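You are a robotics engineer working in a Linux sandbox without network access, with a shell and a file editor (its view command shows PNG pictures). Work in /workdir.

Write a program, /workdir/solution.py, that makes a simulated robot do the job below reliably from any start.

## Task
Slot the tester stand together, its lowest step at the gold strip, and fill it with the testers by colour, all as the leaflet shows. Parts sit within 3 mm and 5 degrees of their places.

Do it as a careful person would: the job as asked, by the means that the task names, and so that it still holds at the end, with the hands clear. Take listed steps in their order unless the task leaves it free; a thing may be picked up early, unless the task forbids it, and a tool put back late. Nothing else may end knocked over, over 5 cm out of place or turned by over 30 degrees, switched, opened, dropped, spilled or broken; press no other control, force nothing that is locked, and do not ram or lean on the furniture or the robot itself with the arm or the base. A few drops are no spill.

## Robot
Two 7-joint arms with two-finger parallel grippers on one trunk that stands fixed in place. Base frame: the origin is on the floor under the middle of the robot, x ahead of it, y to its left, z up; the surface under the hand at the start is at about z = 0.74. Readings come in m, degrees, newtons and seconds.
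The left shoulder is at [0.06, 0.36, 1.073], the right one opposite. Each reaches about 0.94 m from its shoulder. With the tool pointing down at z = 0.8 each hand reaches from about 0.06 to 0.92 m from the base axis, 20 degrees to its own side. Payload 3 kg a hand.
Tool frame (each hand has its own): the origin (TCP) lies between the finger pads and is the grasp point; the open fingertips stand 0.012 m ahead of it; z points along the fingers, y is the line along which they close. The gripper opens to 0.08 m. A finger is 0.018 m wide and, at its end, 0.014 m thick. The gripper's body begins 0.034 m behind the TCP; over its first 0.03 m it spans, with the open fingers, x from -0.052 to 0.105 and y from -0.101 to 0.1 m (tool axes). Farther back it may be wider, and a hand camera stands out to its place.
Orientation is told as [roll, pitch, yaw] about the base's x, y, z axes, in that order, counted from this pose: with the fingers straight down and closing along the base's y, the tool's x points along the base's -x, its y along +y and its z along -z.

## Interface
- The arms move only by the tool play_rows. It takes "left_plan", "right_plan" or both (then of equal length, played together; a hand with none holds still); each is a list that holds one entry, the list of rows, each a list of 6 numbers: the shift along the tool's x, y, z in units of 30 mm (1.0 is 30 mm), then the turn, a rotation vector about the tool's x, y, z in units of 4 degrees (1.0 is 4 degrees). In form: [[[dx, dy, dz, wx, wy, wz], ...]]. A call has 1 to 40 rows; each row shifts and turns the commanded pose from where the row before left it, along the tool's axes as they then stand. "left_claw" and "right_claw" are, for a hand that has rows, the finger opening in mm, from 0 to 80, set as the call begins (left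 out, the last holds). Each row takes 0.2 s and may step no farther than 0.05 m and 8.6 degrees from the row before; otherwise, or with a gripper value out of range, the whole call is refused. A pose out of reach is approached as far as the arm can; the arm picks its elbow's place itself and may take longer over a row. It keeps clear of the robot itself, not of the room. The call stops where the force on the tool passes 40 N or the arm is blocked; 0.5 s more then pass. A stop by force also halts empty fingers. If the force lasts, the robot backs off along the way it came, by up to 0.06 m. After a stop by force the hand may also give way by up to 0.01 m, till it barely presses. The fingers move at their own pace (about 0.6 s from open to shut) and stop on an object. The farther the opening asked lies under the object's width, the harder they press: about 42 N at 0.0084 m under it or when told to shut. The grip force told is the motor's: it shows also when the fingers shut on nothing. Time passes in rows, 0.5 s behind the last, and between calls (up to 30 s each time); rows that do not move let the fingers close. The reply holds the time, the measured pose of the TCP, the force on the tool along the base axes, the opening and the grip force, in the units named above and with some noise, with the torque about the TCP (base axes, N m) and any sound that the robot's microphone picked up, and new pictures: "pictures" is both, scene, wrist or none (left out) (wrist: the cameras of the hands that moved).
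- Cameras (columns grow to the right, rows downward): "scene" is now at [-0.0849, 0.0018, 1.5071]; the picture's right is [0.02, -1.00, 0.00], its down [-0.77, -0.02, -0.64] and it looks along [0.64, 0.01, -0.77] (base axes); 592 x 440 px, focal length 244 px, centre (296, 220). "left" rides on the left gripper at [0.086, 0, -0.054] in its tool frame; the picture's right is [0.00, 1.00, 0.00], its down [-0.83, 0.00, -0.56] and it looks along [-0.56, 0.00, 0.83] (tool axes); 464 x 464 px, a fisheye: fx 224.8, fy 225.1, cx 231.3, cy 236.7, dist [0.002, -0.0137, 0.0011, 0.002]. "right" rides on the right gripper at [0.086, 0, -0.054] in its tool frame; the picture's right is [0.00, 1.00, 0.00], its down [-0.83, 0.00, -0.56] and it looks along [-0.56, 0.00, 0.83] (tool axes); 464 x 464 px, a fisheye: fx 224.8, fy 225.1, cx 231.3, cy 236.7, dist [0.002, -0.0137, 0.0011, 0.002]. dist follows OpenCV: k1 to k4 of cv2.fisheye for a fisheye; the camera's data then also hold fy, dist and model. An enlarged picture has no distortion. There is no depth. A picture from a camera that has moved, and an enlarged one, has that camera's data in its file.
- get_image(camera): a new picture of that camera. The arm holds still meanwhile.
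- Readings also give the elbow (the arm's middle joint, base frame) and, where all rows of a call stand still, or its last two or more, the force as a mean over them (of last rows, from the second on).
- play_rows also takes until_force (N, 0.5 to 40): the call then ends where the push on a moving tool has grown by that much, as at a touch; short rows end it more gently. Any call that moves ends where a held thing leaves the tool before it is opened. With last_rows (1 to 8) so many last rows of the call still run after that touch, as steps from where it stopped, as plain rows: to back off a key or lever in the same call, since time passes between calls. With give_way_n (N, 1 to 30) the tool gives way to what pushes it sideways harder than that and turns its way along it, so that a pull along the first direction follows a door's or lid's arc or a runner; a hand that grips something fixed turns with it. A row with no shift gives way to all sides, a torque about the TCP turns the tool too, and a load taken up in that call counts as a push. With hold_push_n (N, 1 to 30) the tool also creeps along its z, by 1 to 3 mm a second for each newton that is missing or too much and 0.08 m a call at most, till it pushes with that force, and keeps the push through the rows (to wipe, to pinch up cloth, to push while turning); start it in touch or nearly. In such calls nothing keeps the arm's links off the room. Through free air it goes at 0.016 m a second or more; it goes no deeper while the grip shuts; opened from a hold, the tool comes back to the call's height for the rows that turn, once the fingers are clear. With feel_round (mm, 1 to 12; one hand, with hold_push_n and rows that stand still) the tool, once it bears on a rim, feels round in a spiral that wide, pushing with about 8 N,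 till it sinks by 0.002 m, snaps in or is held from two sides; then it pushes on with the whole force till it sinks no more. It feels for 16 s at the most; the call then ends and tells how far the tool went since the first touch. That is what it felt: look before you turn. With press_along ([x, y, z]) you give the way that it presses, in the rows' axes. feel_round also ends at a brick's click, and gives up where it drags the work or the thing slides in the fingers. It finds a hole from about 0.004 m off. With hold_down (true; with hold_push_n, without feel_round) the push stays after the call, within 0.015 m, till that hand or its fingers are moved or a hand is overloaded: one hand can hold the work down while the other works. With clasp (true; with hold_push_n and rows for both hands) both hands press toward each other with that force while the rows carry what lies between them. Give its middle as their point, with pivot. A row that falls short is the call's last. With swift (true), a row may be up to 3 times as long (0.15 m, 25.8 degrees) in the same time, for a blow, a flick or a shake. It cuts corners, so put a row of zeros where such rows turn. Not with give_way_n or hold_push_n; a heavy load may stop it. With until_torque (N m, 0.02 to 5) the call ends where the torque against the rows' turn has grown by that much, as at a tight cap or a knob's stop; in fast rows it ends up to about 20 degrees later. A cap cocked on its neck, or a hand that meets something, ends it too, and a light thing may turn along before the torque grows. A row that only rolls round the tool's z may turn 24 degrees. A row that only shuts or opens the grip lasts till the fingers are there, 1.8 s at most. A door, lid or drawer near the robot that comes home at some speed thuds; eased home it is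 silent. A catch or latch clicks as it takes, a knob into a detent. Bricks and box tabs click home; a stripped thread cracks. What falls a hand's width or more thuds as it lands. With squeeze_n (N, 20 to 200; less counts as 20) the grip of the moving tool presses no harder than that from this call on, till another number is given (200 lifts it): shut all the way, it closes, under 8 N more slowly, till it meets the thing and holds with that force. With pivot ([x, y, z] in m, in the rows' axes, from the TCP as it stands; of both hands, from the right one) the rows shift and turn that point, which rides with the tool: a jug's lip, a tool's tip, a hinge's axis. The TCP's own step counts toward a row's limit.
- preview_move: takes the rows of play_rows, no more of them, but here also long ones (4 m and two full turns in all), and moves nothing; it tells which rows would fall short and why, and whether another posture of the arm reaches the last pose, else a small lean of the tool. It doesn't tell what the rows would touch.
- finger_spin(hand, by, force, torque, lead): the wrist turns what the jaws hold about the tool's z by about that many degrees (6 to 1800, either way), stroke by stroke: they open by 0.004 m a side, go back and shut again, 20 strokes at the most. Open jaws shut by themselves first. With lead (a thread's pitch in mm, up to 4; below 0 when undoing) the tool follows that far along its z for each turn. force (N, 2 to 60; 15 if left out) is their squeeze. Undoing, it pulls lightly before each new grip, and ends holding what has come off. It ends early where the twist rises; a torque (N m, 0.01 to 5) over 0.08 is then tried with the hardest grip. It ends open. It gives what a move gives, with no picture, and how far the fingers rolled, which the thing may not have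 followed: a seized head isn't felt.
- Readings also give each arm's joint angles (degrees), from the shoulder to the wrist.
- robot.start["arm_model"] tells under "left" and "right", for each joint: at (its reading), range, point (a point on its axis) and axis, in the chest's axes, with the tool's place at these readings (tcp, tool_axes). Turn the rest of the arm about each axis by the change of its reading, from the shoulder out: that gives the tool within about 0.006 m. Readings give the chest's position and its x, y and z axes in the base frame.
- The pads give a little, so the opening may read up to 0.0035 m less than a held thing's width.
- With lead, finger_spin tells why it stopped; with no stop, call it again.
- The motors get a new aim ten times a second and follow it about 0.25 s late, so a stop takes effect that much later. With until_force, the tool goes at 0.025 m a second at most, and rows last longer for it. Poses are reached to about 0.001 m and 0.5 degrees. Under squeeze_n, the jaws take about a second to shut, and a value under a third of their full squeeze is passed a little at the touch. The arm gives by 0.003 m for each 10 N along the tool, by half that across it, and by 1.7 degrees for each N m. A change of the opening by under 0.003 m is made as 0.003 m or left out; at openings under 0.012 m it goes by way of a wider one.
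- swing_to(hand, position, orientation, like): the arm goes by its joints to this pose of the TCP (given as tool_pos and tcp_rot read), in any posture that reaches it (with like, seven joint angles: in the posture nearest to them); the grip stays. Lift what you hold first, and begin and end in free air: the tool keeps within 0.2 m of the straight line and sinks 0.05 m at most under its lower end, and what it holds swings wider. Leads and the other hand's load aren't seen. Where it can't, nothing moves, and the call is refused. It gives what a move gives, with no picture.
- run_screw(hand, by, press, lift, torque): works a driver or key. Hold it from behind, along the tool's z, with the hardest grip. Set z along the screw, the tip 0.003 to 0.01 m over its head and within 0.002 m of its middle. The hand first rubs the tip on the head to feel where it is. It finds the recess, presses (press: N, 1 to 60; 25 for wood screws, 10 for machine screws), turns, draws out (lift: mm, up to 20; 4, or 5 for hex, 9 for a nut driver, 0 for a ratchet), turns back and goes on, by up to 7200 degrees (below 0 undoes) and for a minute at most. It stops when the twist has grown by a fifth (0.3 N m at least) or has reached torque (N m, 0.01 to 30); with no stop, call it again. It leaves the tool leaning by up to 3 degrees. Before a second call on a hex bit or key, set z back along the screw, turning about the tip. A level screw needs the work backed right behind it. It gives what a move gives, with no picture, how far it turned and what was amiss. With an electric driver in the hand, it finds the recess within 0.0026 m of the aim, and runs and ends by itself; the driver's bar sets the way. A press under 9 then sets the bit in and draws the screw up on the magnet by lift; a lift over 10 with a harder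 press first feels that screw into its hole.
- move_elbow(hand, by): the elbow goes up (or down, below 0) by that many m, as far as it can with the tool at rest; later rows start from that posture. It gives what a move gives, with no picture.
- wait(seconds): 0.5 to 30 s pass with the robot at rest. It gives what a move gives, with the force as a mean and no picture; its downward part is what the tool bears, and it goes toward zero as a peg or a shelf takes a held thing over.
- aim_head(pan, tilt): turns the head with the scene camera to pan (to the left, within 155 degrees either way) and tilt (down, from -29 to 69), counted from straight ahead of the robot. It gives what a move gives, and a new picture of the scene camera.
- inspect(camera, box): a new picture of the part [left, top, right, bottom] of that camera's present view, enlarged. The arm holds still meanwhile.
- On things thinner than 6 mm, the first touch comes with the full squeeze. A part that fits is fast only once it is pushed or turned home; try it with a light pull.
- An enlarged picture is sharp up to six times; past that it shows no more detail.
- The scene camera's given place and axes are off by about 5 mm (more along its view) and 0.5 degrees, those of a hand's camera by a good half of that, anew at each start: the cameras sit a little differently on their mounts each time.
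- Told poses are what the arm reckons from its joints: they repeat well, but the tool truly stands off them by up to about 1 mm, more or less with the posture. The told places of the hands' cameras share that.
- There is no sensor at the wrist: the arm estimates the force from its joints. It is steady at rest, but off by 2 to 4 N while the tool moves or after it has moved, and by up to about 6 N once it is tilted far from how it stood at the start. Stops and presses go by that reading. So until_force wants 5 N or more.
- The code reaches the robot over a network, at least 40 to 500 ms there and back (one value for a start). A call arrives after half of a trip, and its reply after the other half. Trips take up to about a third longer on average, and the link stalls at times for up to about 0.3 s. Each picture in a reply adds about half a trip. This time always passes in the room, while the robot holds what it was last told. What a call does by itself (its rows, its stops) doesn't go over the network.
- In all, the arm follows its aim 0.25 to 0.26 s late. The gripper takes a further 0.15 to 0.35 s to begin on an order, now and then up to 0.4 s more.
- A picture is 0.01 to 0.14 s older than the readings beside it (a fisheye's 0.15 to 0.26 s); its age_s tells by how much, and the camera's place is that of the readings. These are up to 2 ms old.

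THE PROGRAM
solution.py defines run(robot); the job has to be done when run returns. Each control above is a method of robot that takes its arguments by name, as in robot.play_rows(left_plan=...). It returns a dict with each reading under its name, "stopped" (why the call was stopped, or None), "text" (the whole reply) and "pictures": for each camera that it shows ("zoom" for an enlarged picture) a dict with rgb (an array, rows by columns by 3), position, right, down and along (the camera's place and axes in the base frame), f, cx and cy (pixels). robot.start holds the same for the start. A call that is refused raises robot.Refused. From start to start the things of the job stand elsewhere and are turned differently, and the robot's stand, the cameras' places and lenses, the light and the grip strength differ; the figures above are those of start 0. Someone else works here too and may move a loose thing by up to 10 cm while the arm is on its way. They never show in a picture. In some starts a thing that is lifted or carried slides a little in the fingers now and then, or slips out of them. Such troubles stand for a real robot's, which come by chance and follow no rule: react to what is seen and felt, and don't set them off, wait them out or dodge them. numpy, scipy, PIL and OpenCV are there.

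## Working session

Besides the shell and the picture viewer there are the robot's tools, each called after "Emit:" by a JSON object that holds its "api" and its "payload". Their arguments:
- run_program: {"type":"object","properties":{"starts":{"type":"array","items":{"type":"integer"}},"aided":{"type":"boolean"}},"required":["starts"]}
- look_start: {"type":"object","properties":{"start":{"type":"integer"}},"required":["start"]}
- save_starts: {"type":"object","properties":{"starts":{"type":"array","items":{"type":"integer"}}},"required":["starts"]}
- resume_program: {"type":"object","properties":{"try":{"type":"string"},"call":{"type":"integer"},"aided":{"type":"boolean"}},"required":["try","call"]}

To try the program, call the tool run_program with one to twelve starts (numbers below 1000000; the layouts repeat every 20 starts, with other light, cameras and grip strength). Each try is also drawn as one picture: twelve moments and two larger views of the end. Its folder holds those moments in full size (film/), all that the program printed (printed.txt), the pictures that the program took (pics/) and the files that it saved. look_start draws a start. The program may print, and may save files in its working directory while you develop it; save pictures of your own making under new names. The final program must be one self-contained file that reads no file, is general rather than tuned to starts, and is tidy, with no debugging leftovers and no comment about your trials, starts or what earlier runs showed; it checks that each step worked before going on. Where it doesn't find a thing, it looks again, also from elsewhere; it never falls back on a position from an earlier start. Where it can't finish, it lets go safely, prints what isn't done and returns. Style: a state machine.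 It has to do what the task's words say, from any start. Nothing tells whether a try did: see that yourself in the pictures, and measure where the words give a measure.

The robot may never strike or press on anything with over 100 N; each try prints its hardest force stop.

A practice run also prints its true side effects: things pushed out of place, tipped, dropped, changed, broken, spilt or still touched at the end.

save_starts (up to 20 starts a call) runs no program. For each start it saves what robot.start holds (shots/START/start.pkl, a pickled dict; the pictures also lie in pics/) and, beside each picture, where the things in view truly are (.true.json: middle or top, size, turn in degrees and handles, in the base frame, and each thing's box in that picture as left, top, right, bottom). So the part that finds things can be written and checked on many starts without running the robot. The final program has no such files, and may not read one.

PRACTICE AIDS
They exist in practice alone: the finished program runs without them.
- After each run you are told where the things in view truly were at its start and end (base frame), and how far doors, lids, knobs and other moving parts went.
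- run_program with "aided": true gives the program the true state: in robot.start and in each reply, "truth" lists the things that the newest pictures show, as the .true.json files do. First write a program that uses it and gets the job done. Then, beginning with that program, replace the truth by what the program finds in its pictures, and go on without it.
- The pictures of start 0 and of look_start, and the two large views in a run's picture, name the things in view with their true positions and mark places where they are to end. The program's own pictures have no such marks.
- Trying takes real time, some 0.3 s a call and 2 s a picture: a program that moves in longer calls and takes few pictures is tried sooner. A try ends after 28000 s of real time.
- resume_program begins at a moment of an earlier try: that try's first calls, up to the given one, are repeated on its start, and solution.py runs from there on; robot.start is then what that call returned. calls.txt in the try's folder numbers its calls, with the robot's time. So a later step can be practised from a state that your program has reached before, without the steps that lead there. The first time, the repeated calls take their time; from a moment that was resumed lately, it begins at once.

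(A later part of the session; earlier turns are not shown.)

```bash
cd /workdir && ls && wc -l src/*.py && cat dev/build.sh && cat tmp/t.py
```

```text
dev
pics
runs
shots
solution.py
src
start0
tmp
    99 src/00_head.py
   228 src/10_shapes.py
   239 src/20_vision.py
   163 src/25_finding.py
    87 src/30_kinematics.py
   132 src/40_arms.py
   354 src/50_world.py
   243 src/60_planning.py
   459 src/70_job.py
  2004 total
#!/bin/bash
# usage: build.sh [extra dev files...]
cd /workdir; cat src/*.py "$@" > solution.py; python3 -c "import ast;ast.parse(open('solution.py').read())" && wc -l solution.py
exec(open('/workdir/tmp/st.py').read())
import time
for d in sorted(glob.glob('/workdir/runs/033_*'))+sorted(glob.glob('/workdir/runs/030_*')):
    d=d.split('/')[-1]
    import re
    T=open(f'/workdir/runs/{d}/log.txt').read(); m=re.search(r'#(\d+) STATE take cross brace',T)
    if not m: continue
    J,P=job_of(d,int(m[1])); W=J.world; s=W.sign
    if s.parent not in J.arms: continue
    t=time.time(); p=J.planner.plan_held(s,J.planner.spare_goals(s),False)
    print(d,s.parent.side,p and (p.goal[:3,3],round(yaw_of(p.goal)),round(float(clearance(apply(p.goal,SIGN.skin),W.solids([s]))))),'table y',W.table[:,1].min(),W.table[:,1].max(),'%.1f s'%(time.time()-t))
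```

```bash
cd /workdir && cat src/60_planning.py
```

```text
# ---------------------------------------------------------------------------------------------------
# Planning: which arm, which grip, which way
# ---------------------------------------------------------------------------------------------------

LEAST_ROOM = 5.0    # degrees to a joint's end
LEAST_GAP = 3.0     # between the hand and what it must not touch; less for a thing that is hard to get at
RULED_OUT = -99.0
HOOK = tool_pose((1.7, 0, -4.7), 0, -35) @ shift(9, 0, -12)  # the open fingertips with their edges in a slot
SEAT_TURNS = {0: 0.0, 12: 0.15, -12: 0.15, 24: 0.4, -24: 0.4}  # a tester goes in with the camera toward the gold strip


def spread(points, poses):
    return points @ poses[:, :3, :3].transpose(0, 2, 1) + poses[:, None, :3, 3]


@dataclass
class Plan:
    """One thing's way: the arm takes it, turned by turn, with the grip, and sets it at the goal."""
    thing: Thing
    arm: Arm
    grip: Grip
    turn: float
    goal: np.ndarray = None  # on the plinth if seating, else in the base frame
    seating: bool = False

    @property
    def pick(self):
        return self.thing.pose @ turn(z=self.turn) @ self.grip.tool


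class Planner:
    def __init__(self, world, arms):
        self.world, self.arms = world, arms

    def room(self, arm, poses):
        """The joints' room at each pose and on the way down to it, and the postures there."""
        poses = np.array(poses)
        joints, room = arm.chain.solve(np.concatenate([poses, raised(poses, 120)]))
        return room.reshape(2, -1).min(0), joints[:len(poses)]

    def rate(self, arm, poses, opening, solids, failures=0):
        """How well the arm can work at each pose, from 0 to 2; far below 0 where it can't."""
        room, joints = self.room(arm, poses)
        merits, reached = np.full(len(room), RULED_OUT), room > LEAST_ROOM
        if reached.any():
            solids = solids + [other.chain.upper_arm for other in self.arms if other is not arm]
            skins = spread(hand_skin(opening), np.array(poses)[reached])
            gaps = np.minimum(clearance(skins, solids), clearance(arm.chain.limbs(joints[reached]), solids) - Chain.LIMB_RADIUS)
            across = np.maximum(-np.array(poses)[reached, 1, 3] * np.sign(arm.chain.shoulder[1]) - 80, 0)
            merit = np.minimum(room[reached], 30) / 30 + np.minimum(gaps, 15) / 15 - across / 250
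            clear = (gaps > max(0, LEAST_GAP - failures / 2)) & (skins[..., 2].min(1) > TABLE_Z)
            merits[reached] = np.where(clear, merit, RULED_OUT)
        return merits

    def seat_goals(self, thing):
        """The poses on the plinth in which a thing may be seated, with their costs."""
        if thing.is_round:
            return [(thing.seat @ turn(z=90 + yaw), cost) for yaw, cost in SEAT_TURNS.items()]
        return [(thing.seat @ turn(z=yaw), yaw / 600) for yaw in thing.turns]

    def plan(self, thing, arms, goals, seating=False, ignoring=()):
        """The best plan that brings a thing to one of the goals, or None."""
        solids = self.world.solids([thing, thing.parent, *ignoring, *self.world.held()])
        base = self.world.plinth.pose if seating else np.eye(4)
        best, best_merit = None, RULED_OUT / 2
        for arm in arms:
            for grip in [grip for grip in thing.grips if grip.lying == thing.is_lying]:
                picks = [thing.pose @ turn(z=yaw) @ grip.tool for yaw in thing.turns]
                takes = self.rate(arm, picks, grip.opening, solids, thing.failures)
                takes -= [angle_between(arm.aim, pick) / 500 for pick in picks]
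                takes -= [sum(0.3 * (1 + (tried is grip and abs(yaw - turned) < 40)) for by, tried, turned in thing.bad_tries if by is arm)
                          for yaw in thing.turns]
                puts = np.zeros(1)
                if goals and takes.max() > RULED_OUT / 2:
                    puts = self.rate(arm, [base @ goal @ grip.tool for goal, _ in goals], grip.release, solids)
                    puts -= [cost for _, cost in goals]
                merit = takes.max() + puts.max() - grip.cost - distance(arm.aim, picks[0]) / 3000
                if merit > best_merit:
                    goal = goals[puts.argmax()][0] if goals else None
                    best, best_merit = Plan(thing, arm, grip, thing.turns[takes.argmax()], goal, seating), merit
        return best

    def plan_seating(self, thing, arms, ignoring=()):
        if thing.is_lying and not thing.is_round:  # it has to change hands before it can be seated
            return self.plan(thing, arms, [], ignoring=ignoring)
        return self.plan(thing, arms, self.seat_goals(thing), True, ignoring)

    def plan_held(self, thing, goals, seating):
        """The best way to set a thing at one of the goals as it sits in the fingers, or None."""
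        arm, grip = thing.parent, thing.grip
        base = self.world.plinth.pose if seating else np.eye(4)
        poses = [base @ goal @ inverse(thing.local) for goal, _ in goals]
        merits = self.rate(arm, poses, grip.release, self.world.solids(self.world.held())) - [cost for _, cost in goals]
        return Plan(thing, arm, grip, 0, goals[merits.argmax()][0], seating) if merits.max() > RULED_OUT / 2 else None

    def is_clear(self, plan):
        solids = self.world.solids([plan.thing, plan.thing.parent])
        return self.rate(plan.arm, [plan.pick], plan.grip.opening, solids, plan.thing.failures)[0] > RULED_OUT

    def hand_space(self, plan):
        """Points on the hand where the plan takes its thing, and where it seats it."""
        poses = [plan.pick] + ([self.world.plinth.pose @ plan.goal @ plan.grip.tool] if plan.seating else [])
        return spread(hand_skin(plan.grip.opening), np.array(poses)).reshape(-1, 3)

    def seating_room(self, thing, arm, bases):
        """The joints' room for seating a thing with the arm, at each pose of the plinth."""
        goals, grips = [goal for goal, _ in self.seat_goals(thing)], thing.upright_grips
        if thing.is_round:
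            goals, grips = goals[:1], grips[:1]
        elif thing.local is not None and thing.parent not in self.arms:
            grips = [grip for grip in grips
                     if self.room(arm, [thing.pose @ turn(z=yaw) @ grip.tool for yaw in thing.turns])[0].max() > LEAST_ROOM]
        if not grips:
            return np.full(len(bases), RULED_OUT)
        poses = [base @ goal @ grip.tool for base in bases for goal in goals for grip in grips]
        return self.room(arm, poses)[0].reshape(len(bases), -1).max(1)

    def can_seat(self, thing, arm):
        """Whether the arm can work at the thing's seat, once no loose tester is in the way."""
        world, grips = self.world, thing.upright_grips
        poses = [world.plinth.pose @ goal @ grip.tool for goal, _ in self.seat_goals(thing) for grip in grips]
        return self.rate(arm, poses, grips[0].release, world.solids([thing, *world.loose_testers(), *world.held()])).max() > RULED_OUT

    def spare_goals(self, thing, keep_clear=()):
        """Free places on the table from where the thing can be taken again later, with their costs."""
        world, foot = self.world, thing.shape.skin[:, 2].min()
        spots = [shift(*spot, TABLE_Z) for spot in grid(np.arange(320, 720, 25), np.arange(-600, 601, 25))]
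        width = 2 if thing.is_round and thing.is_lying else 1
        skins = spread(thing.shape.skin[::6] * (width, width, 0) + (0, 0, 15), np.array(spots))
        gaps = clearance(skins, world.solids([thing]))
        if len(keep_clear):
            gaps = np.minimum(gaps, cKDTree(keep_clear[:, :2]).query(skins[..., :2])[0].min(1))
        takers = [thing.parent] if thing is world.sign else [arm for arm in self.arms if self.can_seat(thing, arm)] or self.arms
        costs = [min(distance(spot, frame(arm.chain.shoulder)) for arm in takers) for spot in spots]
        costs = np.maximum(np.array(costs) - 700, 0) / 50 - np.minimum(gaps, 70) / 40
        costs += [np.interp(distance(spot, thing.pose), (0, 60, 800), (2, 0, 1)) for spot in spots]
        best = [i for i in np.argsort(costs) if gaps[i] > 22 and world.on_table(skins[i, ::4], 20)][:40]
        yaws = (0, 90, 180, 270) if thing.is_round else (0, 180)
        rests = [(shift(z=-foot) @ turn(z=yaw), 0) for yaw in yaws]
        if thing is world.brace:  # held by its edges, it can only be laid flat
            rests += [(shift(z=3) @ turn(z=yaw) @ turn(x=roll) @ shift(z=-20), 3) for yaw in yaws for roll in (90, -90)]
        if thing.fallen:  # one that can't be stood up yet is laid with its top toward the robot
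            rests += [(turn(z=yaw) @ thing.fallen.rest, 3) for yaw in (150, 180, 210)]
        return [(spots[i] @ rest, costs[i] + cost) for i in best for rest, cost in rests]

    def plinth_way(self, goal, hook=None):
        """Points that the plinth covers on its way to a pose, with the hand that draws it by the hook."""
        start, points = self.world.plinth.pose, slab(-135, 135, -112, 112, -14, 15)
        poses = [shift(*(share * (goal - start)[:3, 3])) @ start for share in np.linspace(0, 1, 8)]
        if hook is not None:
            points = np.r_[points, apply(hook, hand_skin(80))]
        return spread(points, np.array(poses)).reshape(-1, 3)

    def workplace(self):
        """The nearest pose to which the plinth can be drawn so that all the seats are in reach; None if it is there."""
        world = self.world
        fixed = world.solids([world.plinth, *world.children(world.plinth), *world.testers])
        offsets = sorted(grid(np.arange(-300, 101, 20), np.arange(-160, 161, 20)), key=np.linalg.norm)
        bases = [shift(*offset) @ world.plinth.pose for offset in offsets]
        least = min(12.0, clearance(self.plinth_way(bases[0]), fixed) - 2)
        bases = bases[:1] + [base for base in bases[1:] if world.on_table(apply(base, border(135, 112, 0)[::5]), 5)
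                             and clearance(self.plinth_way(base), fixed) > least]
        best, best_room = None, RULED_OUT
        for batch in [bases[:1]] + [bases[k:k + 25] for k in range(1, len(bases), 25)]:
            rooms = np.min([np.max([self.seating_room(thing, arm, batch) for arm in self.arms], 0)
                            for thing in world.waiting()], 0)
            for base, room in zip(batch, rooms):
                if room > best_room + 1:
                    best, best_room = base, room
                if room > (LEAST_ROOM + 4 if base is bases[0] else LEAST_ROOM + 12):
                    return None if base is bases[0] else base
        return None if best is bases[0] else best

    def plan_drag(self, goal, arms):
        """The arm and the tool's pose on the plinth for drawing it to a pose by one of its slots, or two Nones."""
        plinth = self.world.plinth
        y = 5 + np.copysign(23, (inverse(plinth.pose) @ goal)[1, 3])  # a finger lies against the slot's leading end
        hooks = np.array([shift(x, y) @ turn(z=yaw) @ HOOK for x in (-CHEEK_X, CHEEK_X) for yaw in (0, 180)])
        for ignoring in ((), self.world.loose_testers()):
            solids = self.world.solids([plinth, *ignoring])
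            merits = np.array([sum(self.rate(arm, base @ hooks, 80, solids) for base in (plinth.pose, goal)) for arm in arms])
            arm, hook = np.unravel_index(merits.argmax(), merits.shape)
            if merits.max() > RULED_OUT / 2:
                return arms[arm], hooks[hook]
        return None, None

    def viewpoint(self, arm, point, yaw, height):
        """A pose within reach from which the hand's camera, turned by yaw from the arm's bearing, sees the point."""
        way = np.array(point[:2]) - arm.chain.shoulder[:2]
        yaw = np.degrees(np.arctan2(way[1], way[0])) + yaw * (1 if arm.side == "right" else -1)
        spots = [point[:2] - unit(way) * back for back in range(0, 400, 20)]
        poses = [tool_pose((*spot, TABLE_Z + height), yaw, -10) @ shift(x=-25) for spot in spots]
        return poses[int(np.argmax(np.minimum(self.rate(arm, poses, 80, self.world.solids()), 1.4)))]

    def route(self, arm, goal):
        """The lowest clear way over to the goal: the pose to rise to, and for each swing its poses and last posture."""
        held = self.world.children(arm)
        skin = np.concatenate([hand_skin(round(arm.gap))[::3]] + [apply(thing.local, thing.shape.skin) for thing in held])
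        solids = self.world.solids(held)
        for other in self.arms:
            if other is not arm:
                solids += other.solids
        shares = np.linspace(0, 1, 25)
        best, best_gap = None, -np.inf
        for stations in self.ways(arm, goal):
            joints = np.concatenate([a + shares[:, None] * (b - a) for (_, a), (_, b) in zip(stations, stations[1:])])
            tools = arm.chain.forward(joints)[0]
            skins = spread(skin, tools)
            gaps = np.minimum(clearance(skins, solids), skins[..., 2].min(1) - TABLE_Z)
            gaps = np.minimum(gaps, clearance(arm.chain.limbs(joints), solids) - Chain.LIMB_RADIUS + 10)
            gap = (gaps - np.interp(np.linspace(0, 1, len(gaps)), (0, 0.2, 0.8, 1), (18, 35, 35, 18))).min()
            if gap > best_gap:
                best, best_gap = (stations, joints, tools), gap
            if gap > 0:
                break
        stations, joints, tools = best
        swings = []
        for first, (end, last) in zip(range(0, len(tools), 25), stations[1:]):
            leg = tools[first:first + 25, :3, 3]
            strays = np.linalg.norm(leg - leg[0] - shares[:, None] * (leg[-1] - leg[0]), axis=1).max() > 150
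            if strays or leg[:, 2].min() < min(leg[0, 2], leg[-1, 2]) - 35:
                swings.append((tools[first + 3:first + 13:3], joints[first + 12]))
                first += 12
            swings.append(([*tools[first + 3:first - first % 25 + 24:3], end], last))
        return stations[0][0], swings

    def ways(self, arm, goal):
        """Ever higher ways to the goal, straight or by way of the arm's own side, as lists of (pose, posture)."""
        heights = np.arange(min(arm.aim[2, 3], goal[2, 3]) // 25 * 25, 1250, 25)
        columns = []
        for pose, guess in ((arm.aim, arm.joints), (goal, None)):
            poses = [raised(pose, max(0, height - pose[2, 3])) for height in heights]
            joints, room = arm.chain.solve(poses, guess)
            highest = np.maximum.accumulate(np.where(room > 2, np.arange(len(poses)), 0))
            columns.append([(poses[k], joints[k]) for k in highest])
        for height, start, end in zip(heights, *columns):
            yield [start, end]
            if height > 1050:
                hub = frame((420, 0.5 * arm.chain.shoulder[1], height), end[0][:3, :3])
                joints, room = arm.chain.solve([hub], end[1])
                if room[0] > 2:
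                    yield [start, (hub, joints[0]), end]
```

```bash
cd /workdir && cat src/70_job.py
```

```text
# ---------------------------------------------------------------------------------------------------
# The job
# ---------------------------------------------------------------------------------------------------

MOST_STEPS = 120    # for the whole job
DRAG_PUSH = 16      # N on the plinth while it is drawn over the table
SEARCH_SPOTS = ((400, -480), (400, 480), (640, -520), (640, 520), (400, -170), (400, 170), (720, -170), (720, 170))
SEARCH_HEIGHT = 270
HOME_WITHIN = 4.0   # how far over its seat a thing may be let go
# For a thing that has caught: its shift in each next try, along it and across it.
RETRY_SHIFTS = ((0, 0), (0, 0), (0, 1), (0, -1), (1.2, 0), (-1.2, 0), (0, 2), (0, -2), (2.2, 0), (-2.2, 0))


class Job:
    """A state machine: each state is a method that returns the next one."""

    def __init__(self, robot):
        self.link = Link(robot)
        self.left, self.right = self.arms = [Arm(self.link, side) for side in ("left", "right")]
        self.world = World()
        self.planner = Planner(self.world, self.arms)
        self.head_eye = View(robot.start["pictures"]["scene"]).eye
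        self.scene_correction = np.eye(4)
        self.plan = None
        self.workplace = None  # where the plinth is to be drawn
        self.surveyed = False
        self.doubted = []      # the testers that were looked at again after the stand was filled
        self.steps = 0

    def run(self):
        state = self.survey
        while state:
            try:
                state = state()
            except (Stopped, self.link.robot.Refused):
                state = self.recover

    # -- States -------------------------------------------------------------------------------------

    def survey(self):
        """Find the things from the head, and set all three cameras right against the plinth."""
        world = self.world
        whole, *scene = self.scene_views()
        world.table = table_outline(whole)
        for thing in (world.plinth, world.rack, world.leaflet):
            world.find(thing, scene)
        if world.plinth.local is None and not self.look_for([world.plinth]):
            return self.finish
        for arm in self.arms:
            self.calibrate(arm)
        self.scene_correction, _ = fit_camera([scene], world.plinth.pose, (5, 5, 7, 0.5, 0.5, 0.5), 0.3, world.solids([world.plinth]))
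        for thing in world.things[1:]:
            world.find(thing, scene, upright=True)
        self.look_for(world.missing(), from_head=False)
        self.workplace = self.planner.workplace()
        self.surveyed = True
        return self.choose

    def choose(self):
        """Plan the next step."""
        world, planner = self.world, self.planner
        world.note_losses()
        self.plan, waiting = None, world.waiting()
        self.steps += 1
        if self.steps > MOST_STEPS or any(thing.failures >= MOST_FAILURES for thing in waiting):
            return self.finish
        if not waiting:
            return self.review
        thing, sign, free = waiting[0], world.sign, self.free_arms()
        for held in world.held():
            if held is thing or held is not sign:
                return self.choose_for_held(held, held is thing and self.workplace is None)
        if world.sought():
            return self.search
        if self.workplace is not None:
            way = planner.plinth_way(self.workplace, planner.plan_drag(self.workplace, free)[1])
            return self.clear(way, 12, world.loose_testers(), free) or self.draw_plinth
        if thing in (world.brace, sign) and sign.parent not in self.arms:  # in the rack, it bars the way to the brace
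            self.plan = planner.plan(sign, free, [])
            return self.take if self.plan else self.failed(thing)
        self.plan = planner.plan_seating(thing, free)
        if self.plan:
            return self.take
        others = [tester for tester in world.loose_testers() if tester is not thing]
        self.plan = planner.plan_seating(thing, self.arms, others)
        if self.plan and self.plan.arm not in free:
            return self.hand_over
        if self.plan:
            return self.clear(planner.hand_space(self.plan), 30, others, free) or self.failed(thing)
        thing.failures += 1
        if not thing.is_round or max(planner.seating_room(thing, arm, [world.plinth.pose])[0] for arm in free) < LEAST_ROOM:
            self.workplace = planner.workplace()
            return self.choose
        reach = planner.plan(thing, free, [], ignoring=others)
        return self.set_aside(thing, free) or reach and self.clear(planner.hand_space(reach), 30, others, free) or self.choose

    def choose_for_held(self, thing, seating):
        """Plan where a thing that is in the fingers goes."""
        planner = self.planner
        self.plan = planner.plan_held(thing, planner.seat_goals(thing), True) if seating else None
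        if self.plan:
            return self.put
        thing.failures += seating
        if thing is self.world.sign or thing is self.world.brace and thing.grip.lying:
            in_other_hand = self.world.children(self.other(thing.parent))
            if not in_other_hand:
                return self.hand_over
            thing = in_other_hand[0]
        self.plan = planner.plan_held(thing, planner.spare_goals(thing), False)
        return self.lay_down if self.plan else self.finish

    def clear(self, space, gap, testers, arms):
        """Plan to set aside a tester that is within gap of the points in space, the nearest first; None if none can be."""
        gaps = {tester: clearance(space, moved(tester.shape.solids, tester.pose)) for tester in testers}
        for tester in sorted(testers, key=gaps.get):
            if gaps[tester] < gap and self.set_aside(tester, arms, space):
                return self.take
        return None

    def set_aside(self, thing, arms, keep_clear=()):
        """Plan to put a tester elsewhere on the table: out of the way, or where an arm can take it; None if it can't be."""
        self.plan = self.planner.plan(thing, arms, self.planner.spare_goals(thing, keep_clear))
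        return self.take if self.plan else None

    def failed(self, thing):
        thing.failures += 1
        if self.plan and self.plan.thing is thing:
            thing.bad_tries += ((self.plan.arm, self.plan.grip, self.plan.turn),)
        return self.choose

    def search(self):
        """Look for a thing that is not where it was."""
        thing = self.world.sought()
        for arm in self.arms:
            arm.glide(raised(arm.aim, max(0, TABLE_Z + SEARCH_HEIGHT - arm.aim[2, 3])))
        if not (self.look_for_dropped(thing) or self.look_for([thing])):
            thing.failures += MOST_FAILURES // 3
        return self.choose

    def relocate(self):
        """The plinth or the rack doesn't show where it was: look for both from the head."""
        world, views = self.world, self.scene_views()[1:]
        for base in (world.plinth, world.rack):
            world.find_loaded(base, views, world.measure(base, views))
        return self.failed(self.plan.thing)

    def draw_plinth(self):
        """Draw the plinth over the table by one of its slots, to where all its seats are in reach."""
        world, plinth = self.world, self.world.plinth
        arm, hook = self.planner.plan_drag(self.workplace, self.free_arms())
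        plinth.failures += 1
        if not arm or plinth.failures > MOST_FAILURES:
            self.workplace = None
            return self.choose
        hover = raised(plinth.pose @ hook, 110)
        self.park(self.other(arm))
        self.travel(arm, hover)
        view = arm.look(hover, opening=80)
        if world.track_around(self.workplace[:3, 3], view, plinth) and distance(raised(plinth.pose @ hook, 110), hover) < 10:
            arm.glide(raised(plinth.pose @ hook, 12), step=25, rest=1)
            arm.glide(raised(plinth.pose @ hook, -3), until_force=8)
            arm.drag((self.workplace - plinth.pose)[:2, 3], DRAG_PUSH)
            plinth.set(shift(*(arm.pose - plinth.pose @ hook)[:2, 3]) @ plinth.pose)
            world.track(plinth, arm.look(raised(arm.aim, 100)))
        self.workplace = self.planner.workplace()
        return self.choose

    def take(self):
        """Look at the thing from close above, grip it and lift it."""
        world, plan = self.world, self.plan
        arm, thing = plan.arm, plan.thing
        self.park(self.other(arm))
        hover = self.hover_over(plan)
        self.travel(arm, hover)
        view = arm.look(hover, opening=plan.grip.opening)
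        if not world.track_around(hover[:3, 3], view, thing.parent or thing):
            if thing.parent is world.rack:
                return self.relocate
            thing.forget()
            return self.failed(thing)
        if distance(self.hover_over(plan), hover) > 15 or not self.planner.is_clear(plan) or not self.grasp(plan):
            return self.failed(thing)
        arm.glide(raised(arm.aim, 25), step=10)
        return self.choose if plan.goal is None else self.put if plan.seating else self.lay_down

    def hand_over(self):
        """Pass the held board to the other hand."""
        board = self.world.held()[0]
        giver, taker, opening = board.parent, self.other(board.parent), board.grip.opening + 10
        yaw = 30 if board.grip.lying else 90
        meeting = shift(470, 0, 960) @ turn(z=yaw if giver is self.right else -yaw) @ inverse(board.local)
        self.park(taker)
        self.travel(giver, meeting)
        if not self.world.measure_hold(board, self.with_side_view(giver.look(meeting), giver, board)):
            return self.failed(board)
        plan = Plan(board, taker, board.grips[0], 180)
        hover = self.hover_over(plan)
        self.travel(taker, hover @ shift(z=-60))
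        view = taker.look(hover, opening=plan.grip.opening)
        hand = moved(fingers(giver.gap) + PALM, giver.pose)
        board.set(fit_pose(board.shape, [view], board.pose, (2, 2, 1.5, 0.3, 0.5, 0.5), hand).pose, giver)
        leaver = taker
        if self.grasp(plan):
            giver.set_fingers(opening)
            leaver = giver
        leaver.glide(leaver.aim @ shift(z=-100))
        self.park(leaver)
        return self.choose if leaver is giver else self.failed(board)

    def put(self):
        """Carry the thing over its seat, line it up by the camera, slide it down and let go."""
        world, plan = self.world, self.plan
        arm, thing = plan.arm, plan.thing
        self.park(self.other(arm))
        goal = expected = world.plinth.pose @ plan.goal
        self.travel(arm, raised(goal, thing.depth + 40) @ inverse(thing.local))
        for stage in range(2):
            low = raised(goal, thing.depth + 14) @ inverse(thing.local)
            if stage:
                arm.glide(raised(low, arm.aim[2, 3] - low[2, 3]), raised(low, 20), step=30)
                arm.glide(low, until_force=9)
            view = arm.look()
            if not world.track(world.plinth, view):
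                return self.relocate
            if thing is world.brace and world.note_perched(world.cheeks, view):
                return self.failed(thing)
            if not world.measure_hold(thing, self.with_side_view(view, arm, thing)):
                return self.failed(thing)
            goal = world.measure_seat(thing, plan.goal, view)
            if distance(goal, expected) > 12:
                return self.failed(thing)
        height = self.slide_in(plan, goal)
        if height > HOME_WITHIN:
            thing.catches += 1
            if height < thing.depth:  # set straight again, it comes out without lifting what it is caught in
                arm.glide(raised(goal, height) @ inverse(thing.local), until_force=9)
            arm.glide(raised(arm.aim, thing.depth + 20), step=10)
            return self.failed(thing)
        arm.set_fingers(plan.grip.release)
        thing.parent, thing.local = world.plinth, plan.goal
        return self.check

    def check(self):
        """Back away and see whether the thing stands in its seat."""
        world, plan = self.world, self.plan
        arm, thing = plan.arm, plan.thing
        for _ in range(2):
            view = arm.look(raised(arm.aim, 55), step=20)
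            world.track(world.plinth, view)
            fit = world.measure_seated(thing, self.with_side_view(view, arm, thing), thing.pose)
            if fit.quality > 0.45 and thing.is_seated_at(fit.pose):
                return self.choose
        if fit.quality > 0.45:
            thing.set(fit.pose)
        else:
            thing.forget()
        return self.failed(thing)

    def review(self):
        """Look the filled stand over with all three cameras, and go closer to a tester that doesn't show in its seat."""
        world = self.world
        seated = [thing for thing in world.testers if thing.parent is world.plinth]
        for arm in self.arms:
            self.park(arm)
        views = [self.stand_view(arm, seated) for arm in (None, *self.arms)]
        for thing in seated:
            fit = world.measure_seated(thing, views, thing.pose)
            if thing not in self.doubted and not (fit.quality > 0.5 and thing.is_seated_at(fit.pose)):
                self.doubted.append(thing)
                self.plan = plan = self.planner.plan_seating(thing, self.arms, seated)
                if plan:
                    self.travel(plan.arm, raised(world.plinth.pose @ plan.goal @ plan.grip.tool, 45))
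                    return self.check
        return self.finish

    def lay_down(self):
        """Set the held thing down on the table."""
        plan = self.plan
        arm, thing = plan.arm, plan.thing
        self.park(self.other(arm))
        self.travel(arm, raised(plan.goal, thing.depth + 40) @ inverse(thing.local))
        self.world.measure_hold(thing, [arm.look()])
        if arm.is_empty:
            return self.failed(thing)
        arm.glide(*[raised(plan.goal, thing.depth + height) @ inverse(thing.local) for height in (40, 6)], step=30)
        arm.glide(raised(plan.goal, -4) @ inverse(thing.local), until_force=9)
        arm.set_fingers(plan.grip.release)
        thing.set(plan.goal)
        arm.glide(raised(arm.aim, 55), step=20)
        return self.choose

    def recover(self):
        """After a stop or a refusal: see what the hands still hold, and start the step anew."""
        self.steps += 5
        self.link.call("wait", seconds=1)  # till the fingers have come to rest
        for arm in self.arms:
            arm.aim = arm.pose
        if self.steps > MOST_STEPS + 20:
            return self.report
        if not self.surveyed:
            return self.survey if self.steps < MOST_STEPS else self.finish
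        return self.failed(self.plan.thing) if self.plan else self.choose

    def finish(self):
        """Set down what the hands still hold, and take them away."""
        self.world.note_losses()
        for thing in self.world.held():
            self.plan = self.planner.plan_held(thing, self.planner.spare_goals(thing), False)
            if self.plan:
                return self.lay_down
        for arm in self.arms:
            self.park(arm)
        return self.report

    def report(self):
        undone = [thing.name for thing in self.world.unseated()]
        print("Not done: " + ", ".join(undone) if undone else "The stand is built and filled.")

    # -- Moves --------------------------------------------------------------------------------------

    def other(self, arm):
        return self.right if arm is self.left else self.left

    def free_arms(self):
        return [arm for arm in self.arms if not self.world.children(arm)]

    def arm_near(self, spot):
        return min(self.free_arms(), key=lambda arm: np.linalg.norm(arm.chain.shoulder[:2] - spot))

    def travel(self, arm, goal):
        """Rise, and swing over to a pose at or above the goal."""
        if distance(arm.aim, goal) > 3 or angle_between(arm.aim, goal) > 2:
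            for _ in range(3):  # the arm picks its own posture as it rises, and the swings depend on that
                start, swings = self.planner.route(arm, goal)
                if distance(start, arm.aim) < 2:
                    break
                arm.glide(start)
            for poses, joints in swings:
                arm.swing(poses, joints)

    def park(self, arm):
        """Take a hand to its own side, from where its camera overlooks the table."""
        side = 1 if arm is self.left else -1
        yaw = 42 if self.world.children(arm) else 72  # a held board hides what lies straight ahead
        pose = tool_pose((360, side * 600, 1130), -side * yaw, 28)
        if distance(arm.aim, pose) > 10:
            self.travel(arm, pose)

    def hover_over(self, plan):
        """The pose over the grip at which the fingertips are well above the thing and any tester."""
        top = max(apply(plan.thing.pose, plan.thing.shape.skin)[:, 2].max() - 40 * (plan.thing.shape is CHEEK), TABLE_Z + 90)
        return raised(plan.pick, top + 30 - plan.pick[2, 3])

    def grasp(self, plan):
        """Go down from the hover and shut the fingers; tells whether they hold the thing."""
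        arm, grip, hover = plan.arm, plan.grip, self.hover_over(plan)
        arm.glide(hover, raised(plan.pick, min(36, hover[2, 3] - plan.pick[2, 3])), step=25)
        arm.glide(plan.pick, until_force=10)
        if distance(arm.pose, plan.pick) < 4:
            arm.set_fingers(0)
            if abs(arm.gap + 0.8 - grip.width) < 2.5:
                plan.thing.hold(arm, grip, plan.thing.pose @ turn(z=plan.turn))
                return True
            arm.set_fingers(grip.opening)
        arm.glide(hover)
        return False

    def slide_in(self, plan, goal):
        """Lower the held thing to its goal; tells how far short of that it stays."""
        arm, thing = plan.arm, plan.thing
        aside = shift(*RETRY_SHIFTS[thing.catches % len(RETRY_SHIFTS)])
        way = [*(thing.entry or [shift(z=thing.depth + 6)]), shift(z=-2.5)]
        way = [goal @ aside @ pose @ inverse(thing.local) for pose in way]
        arm.glide(way[0], rest=1)
        arm.glide(*way[1:], until_force=14 if thing in self.world.shelves else 9)
        height = self.height_left(arm, thing, goal)
        if HOME_WITHIN < height < thing.depth + 3 and thing.is_round:
            arm.feel_for_pocket()
        elif HOME_WITHIN < height < thing.bite:
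            arm.glide(raised(goal, -4) @ inverse(thing.local), until_force=22)
        else:
            return height
        return self.height_left(arm, thing, goal)

    def height_left(self, arm, thing, goal):
        """How far a held thing stands over its goal; a flat part is measured anew, since it may turn in the fingers."""
        if arm.is_empty or not (thing.is_round or self.world.measure_hold(thing, self.with_side_view(arm.look(), arm, thing))):
            return np.inf
        return thing.height_over(thing.pose, goal)

    # -- Looks --------------------------------------------------------------------------------------

    def head_view(self):
        return View(self.link.call("aim_head", pan=0, tilt=50)["pictures"]["scene"], self.scene_correction)

    def scene_views(self):
        """The head's whole view, and the table's left and right half enlarged, with the arms out of the way."""
        for arm in self.arms:
            self.park(arm)
        whole = self.head_view()
        halves = [np.array([(200, y, TABLE_Z) for y in ys] + [(950, y, 900) for y in ys]) for ys in ((-20, 580), (-580, 20))]
        return [whole] + [self.link.close_up("scene", whole, half) for half in halves]

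    def stand_view(self, arm, things, hand=()):
        """The stand and the things, enlarged from afar by an arm's camera or (None) by the head's."""
        whole = arm.look() if arm else self.head_view()
        points = np.concatenate([apply(thing.pose, 1.1 * thing.shape.skin) for thing in (*things, self.world.plinth)])
        return self.world.align(self.link.close_up(arm.side if arm else "scene", whole, points, [*hand, *whole.hand]))

    def with_side_view(self, view, arm, thing):
        """An upright board is edge-on to the hand that works it: add a view from the head or the other hand."""
        if thing not in self.world.racked:
            return [view]
        other, pose = self.other(arm), thing.pose
        eyes = {None: self.head_eye, other: other.pose[:3, 3]}
        looker = max(eyes, key=lambda looker: abs(unit(eyes[looker] - pose[:3, 3]) @ pose[:3, 1]))
        return [view, self.stand_view(looker, [thing], arm.solids)]

    def look_at(self, arm, point, yaw, height):
        self.park(self.other(arm))
        self.travel(arm, self.planner.viewpoint(arm, point, yaw, height))
        return arm.look()

    def look_for(self, things, from_head=True):
        """Look from the head and then from place after place, till the things are found; tells whether they are."""
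        for spot in [None] * from_head + list(SEARCH_SPOTS):
            if all(thing.local is not None for thing in things):
                break
            views = self.scene_views()[1:] if spot is None else [self.look_at(self.arm_near(spot), spot, 0, SEARCH_HEIGHT)]
            for thing in self.world.missing():
                self.world.find(thing, views, upright=thing.lost_at is None and not thing.failures)
        return all(thing.local is not None for thing in things)

    def look_for_dropped(self, thing):
        """Look from two sides and from the head at where a thing may have landed; tells whether it is found."""
        for pose in self.world.landings(thing):
            arm = self.arm_near(pose[:2, 3])
            views = [self.look_at(arm, pose[:2, 3] + (0, side * 110), -side * 60, SEARCH_HEIGHT) for side in (1, -1)]
            self.park(arm)
            if self.world.find_dropped(thing, [*views, self.stand_view(None, [self.world.rack])], pose):
                return True
        return False

    def calibrate(self, arm):
        """Set a hand's camera right by looking at the plinth from three sides."""
        plinth = self.world.plinth
        for height in (200, 230, 180):
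            shots = [[self.look_at(arm, plinth.pose[:3, 3], yaw, height)] for yaw in (-40, 40, 120)]
            correction, fit = fit_camera(shots, plinth.pose, (4, 4, 4, 0.4, 0.4, 0.4), 8, self.world.solids([plinth]))
            if fit.quality > 0.85:
                arm.camera_correction = correction
                plinth.set(fit.pose)
                return
            self.world.find(plinth, shots[-1])


def run(robot):
    Job(robot).run()
```

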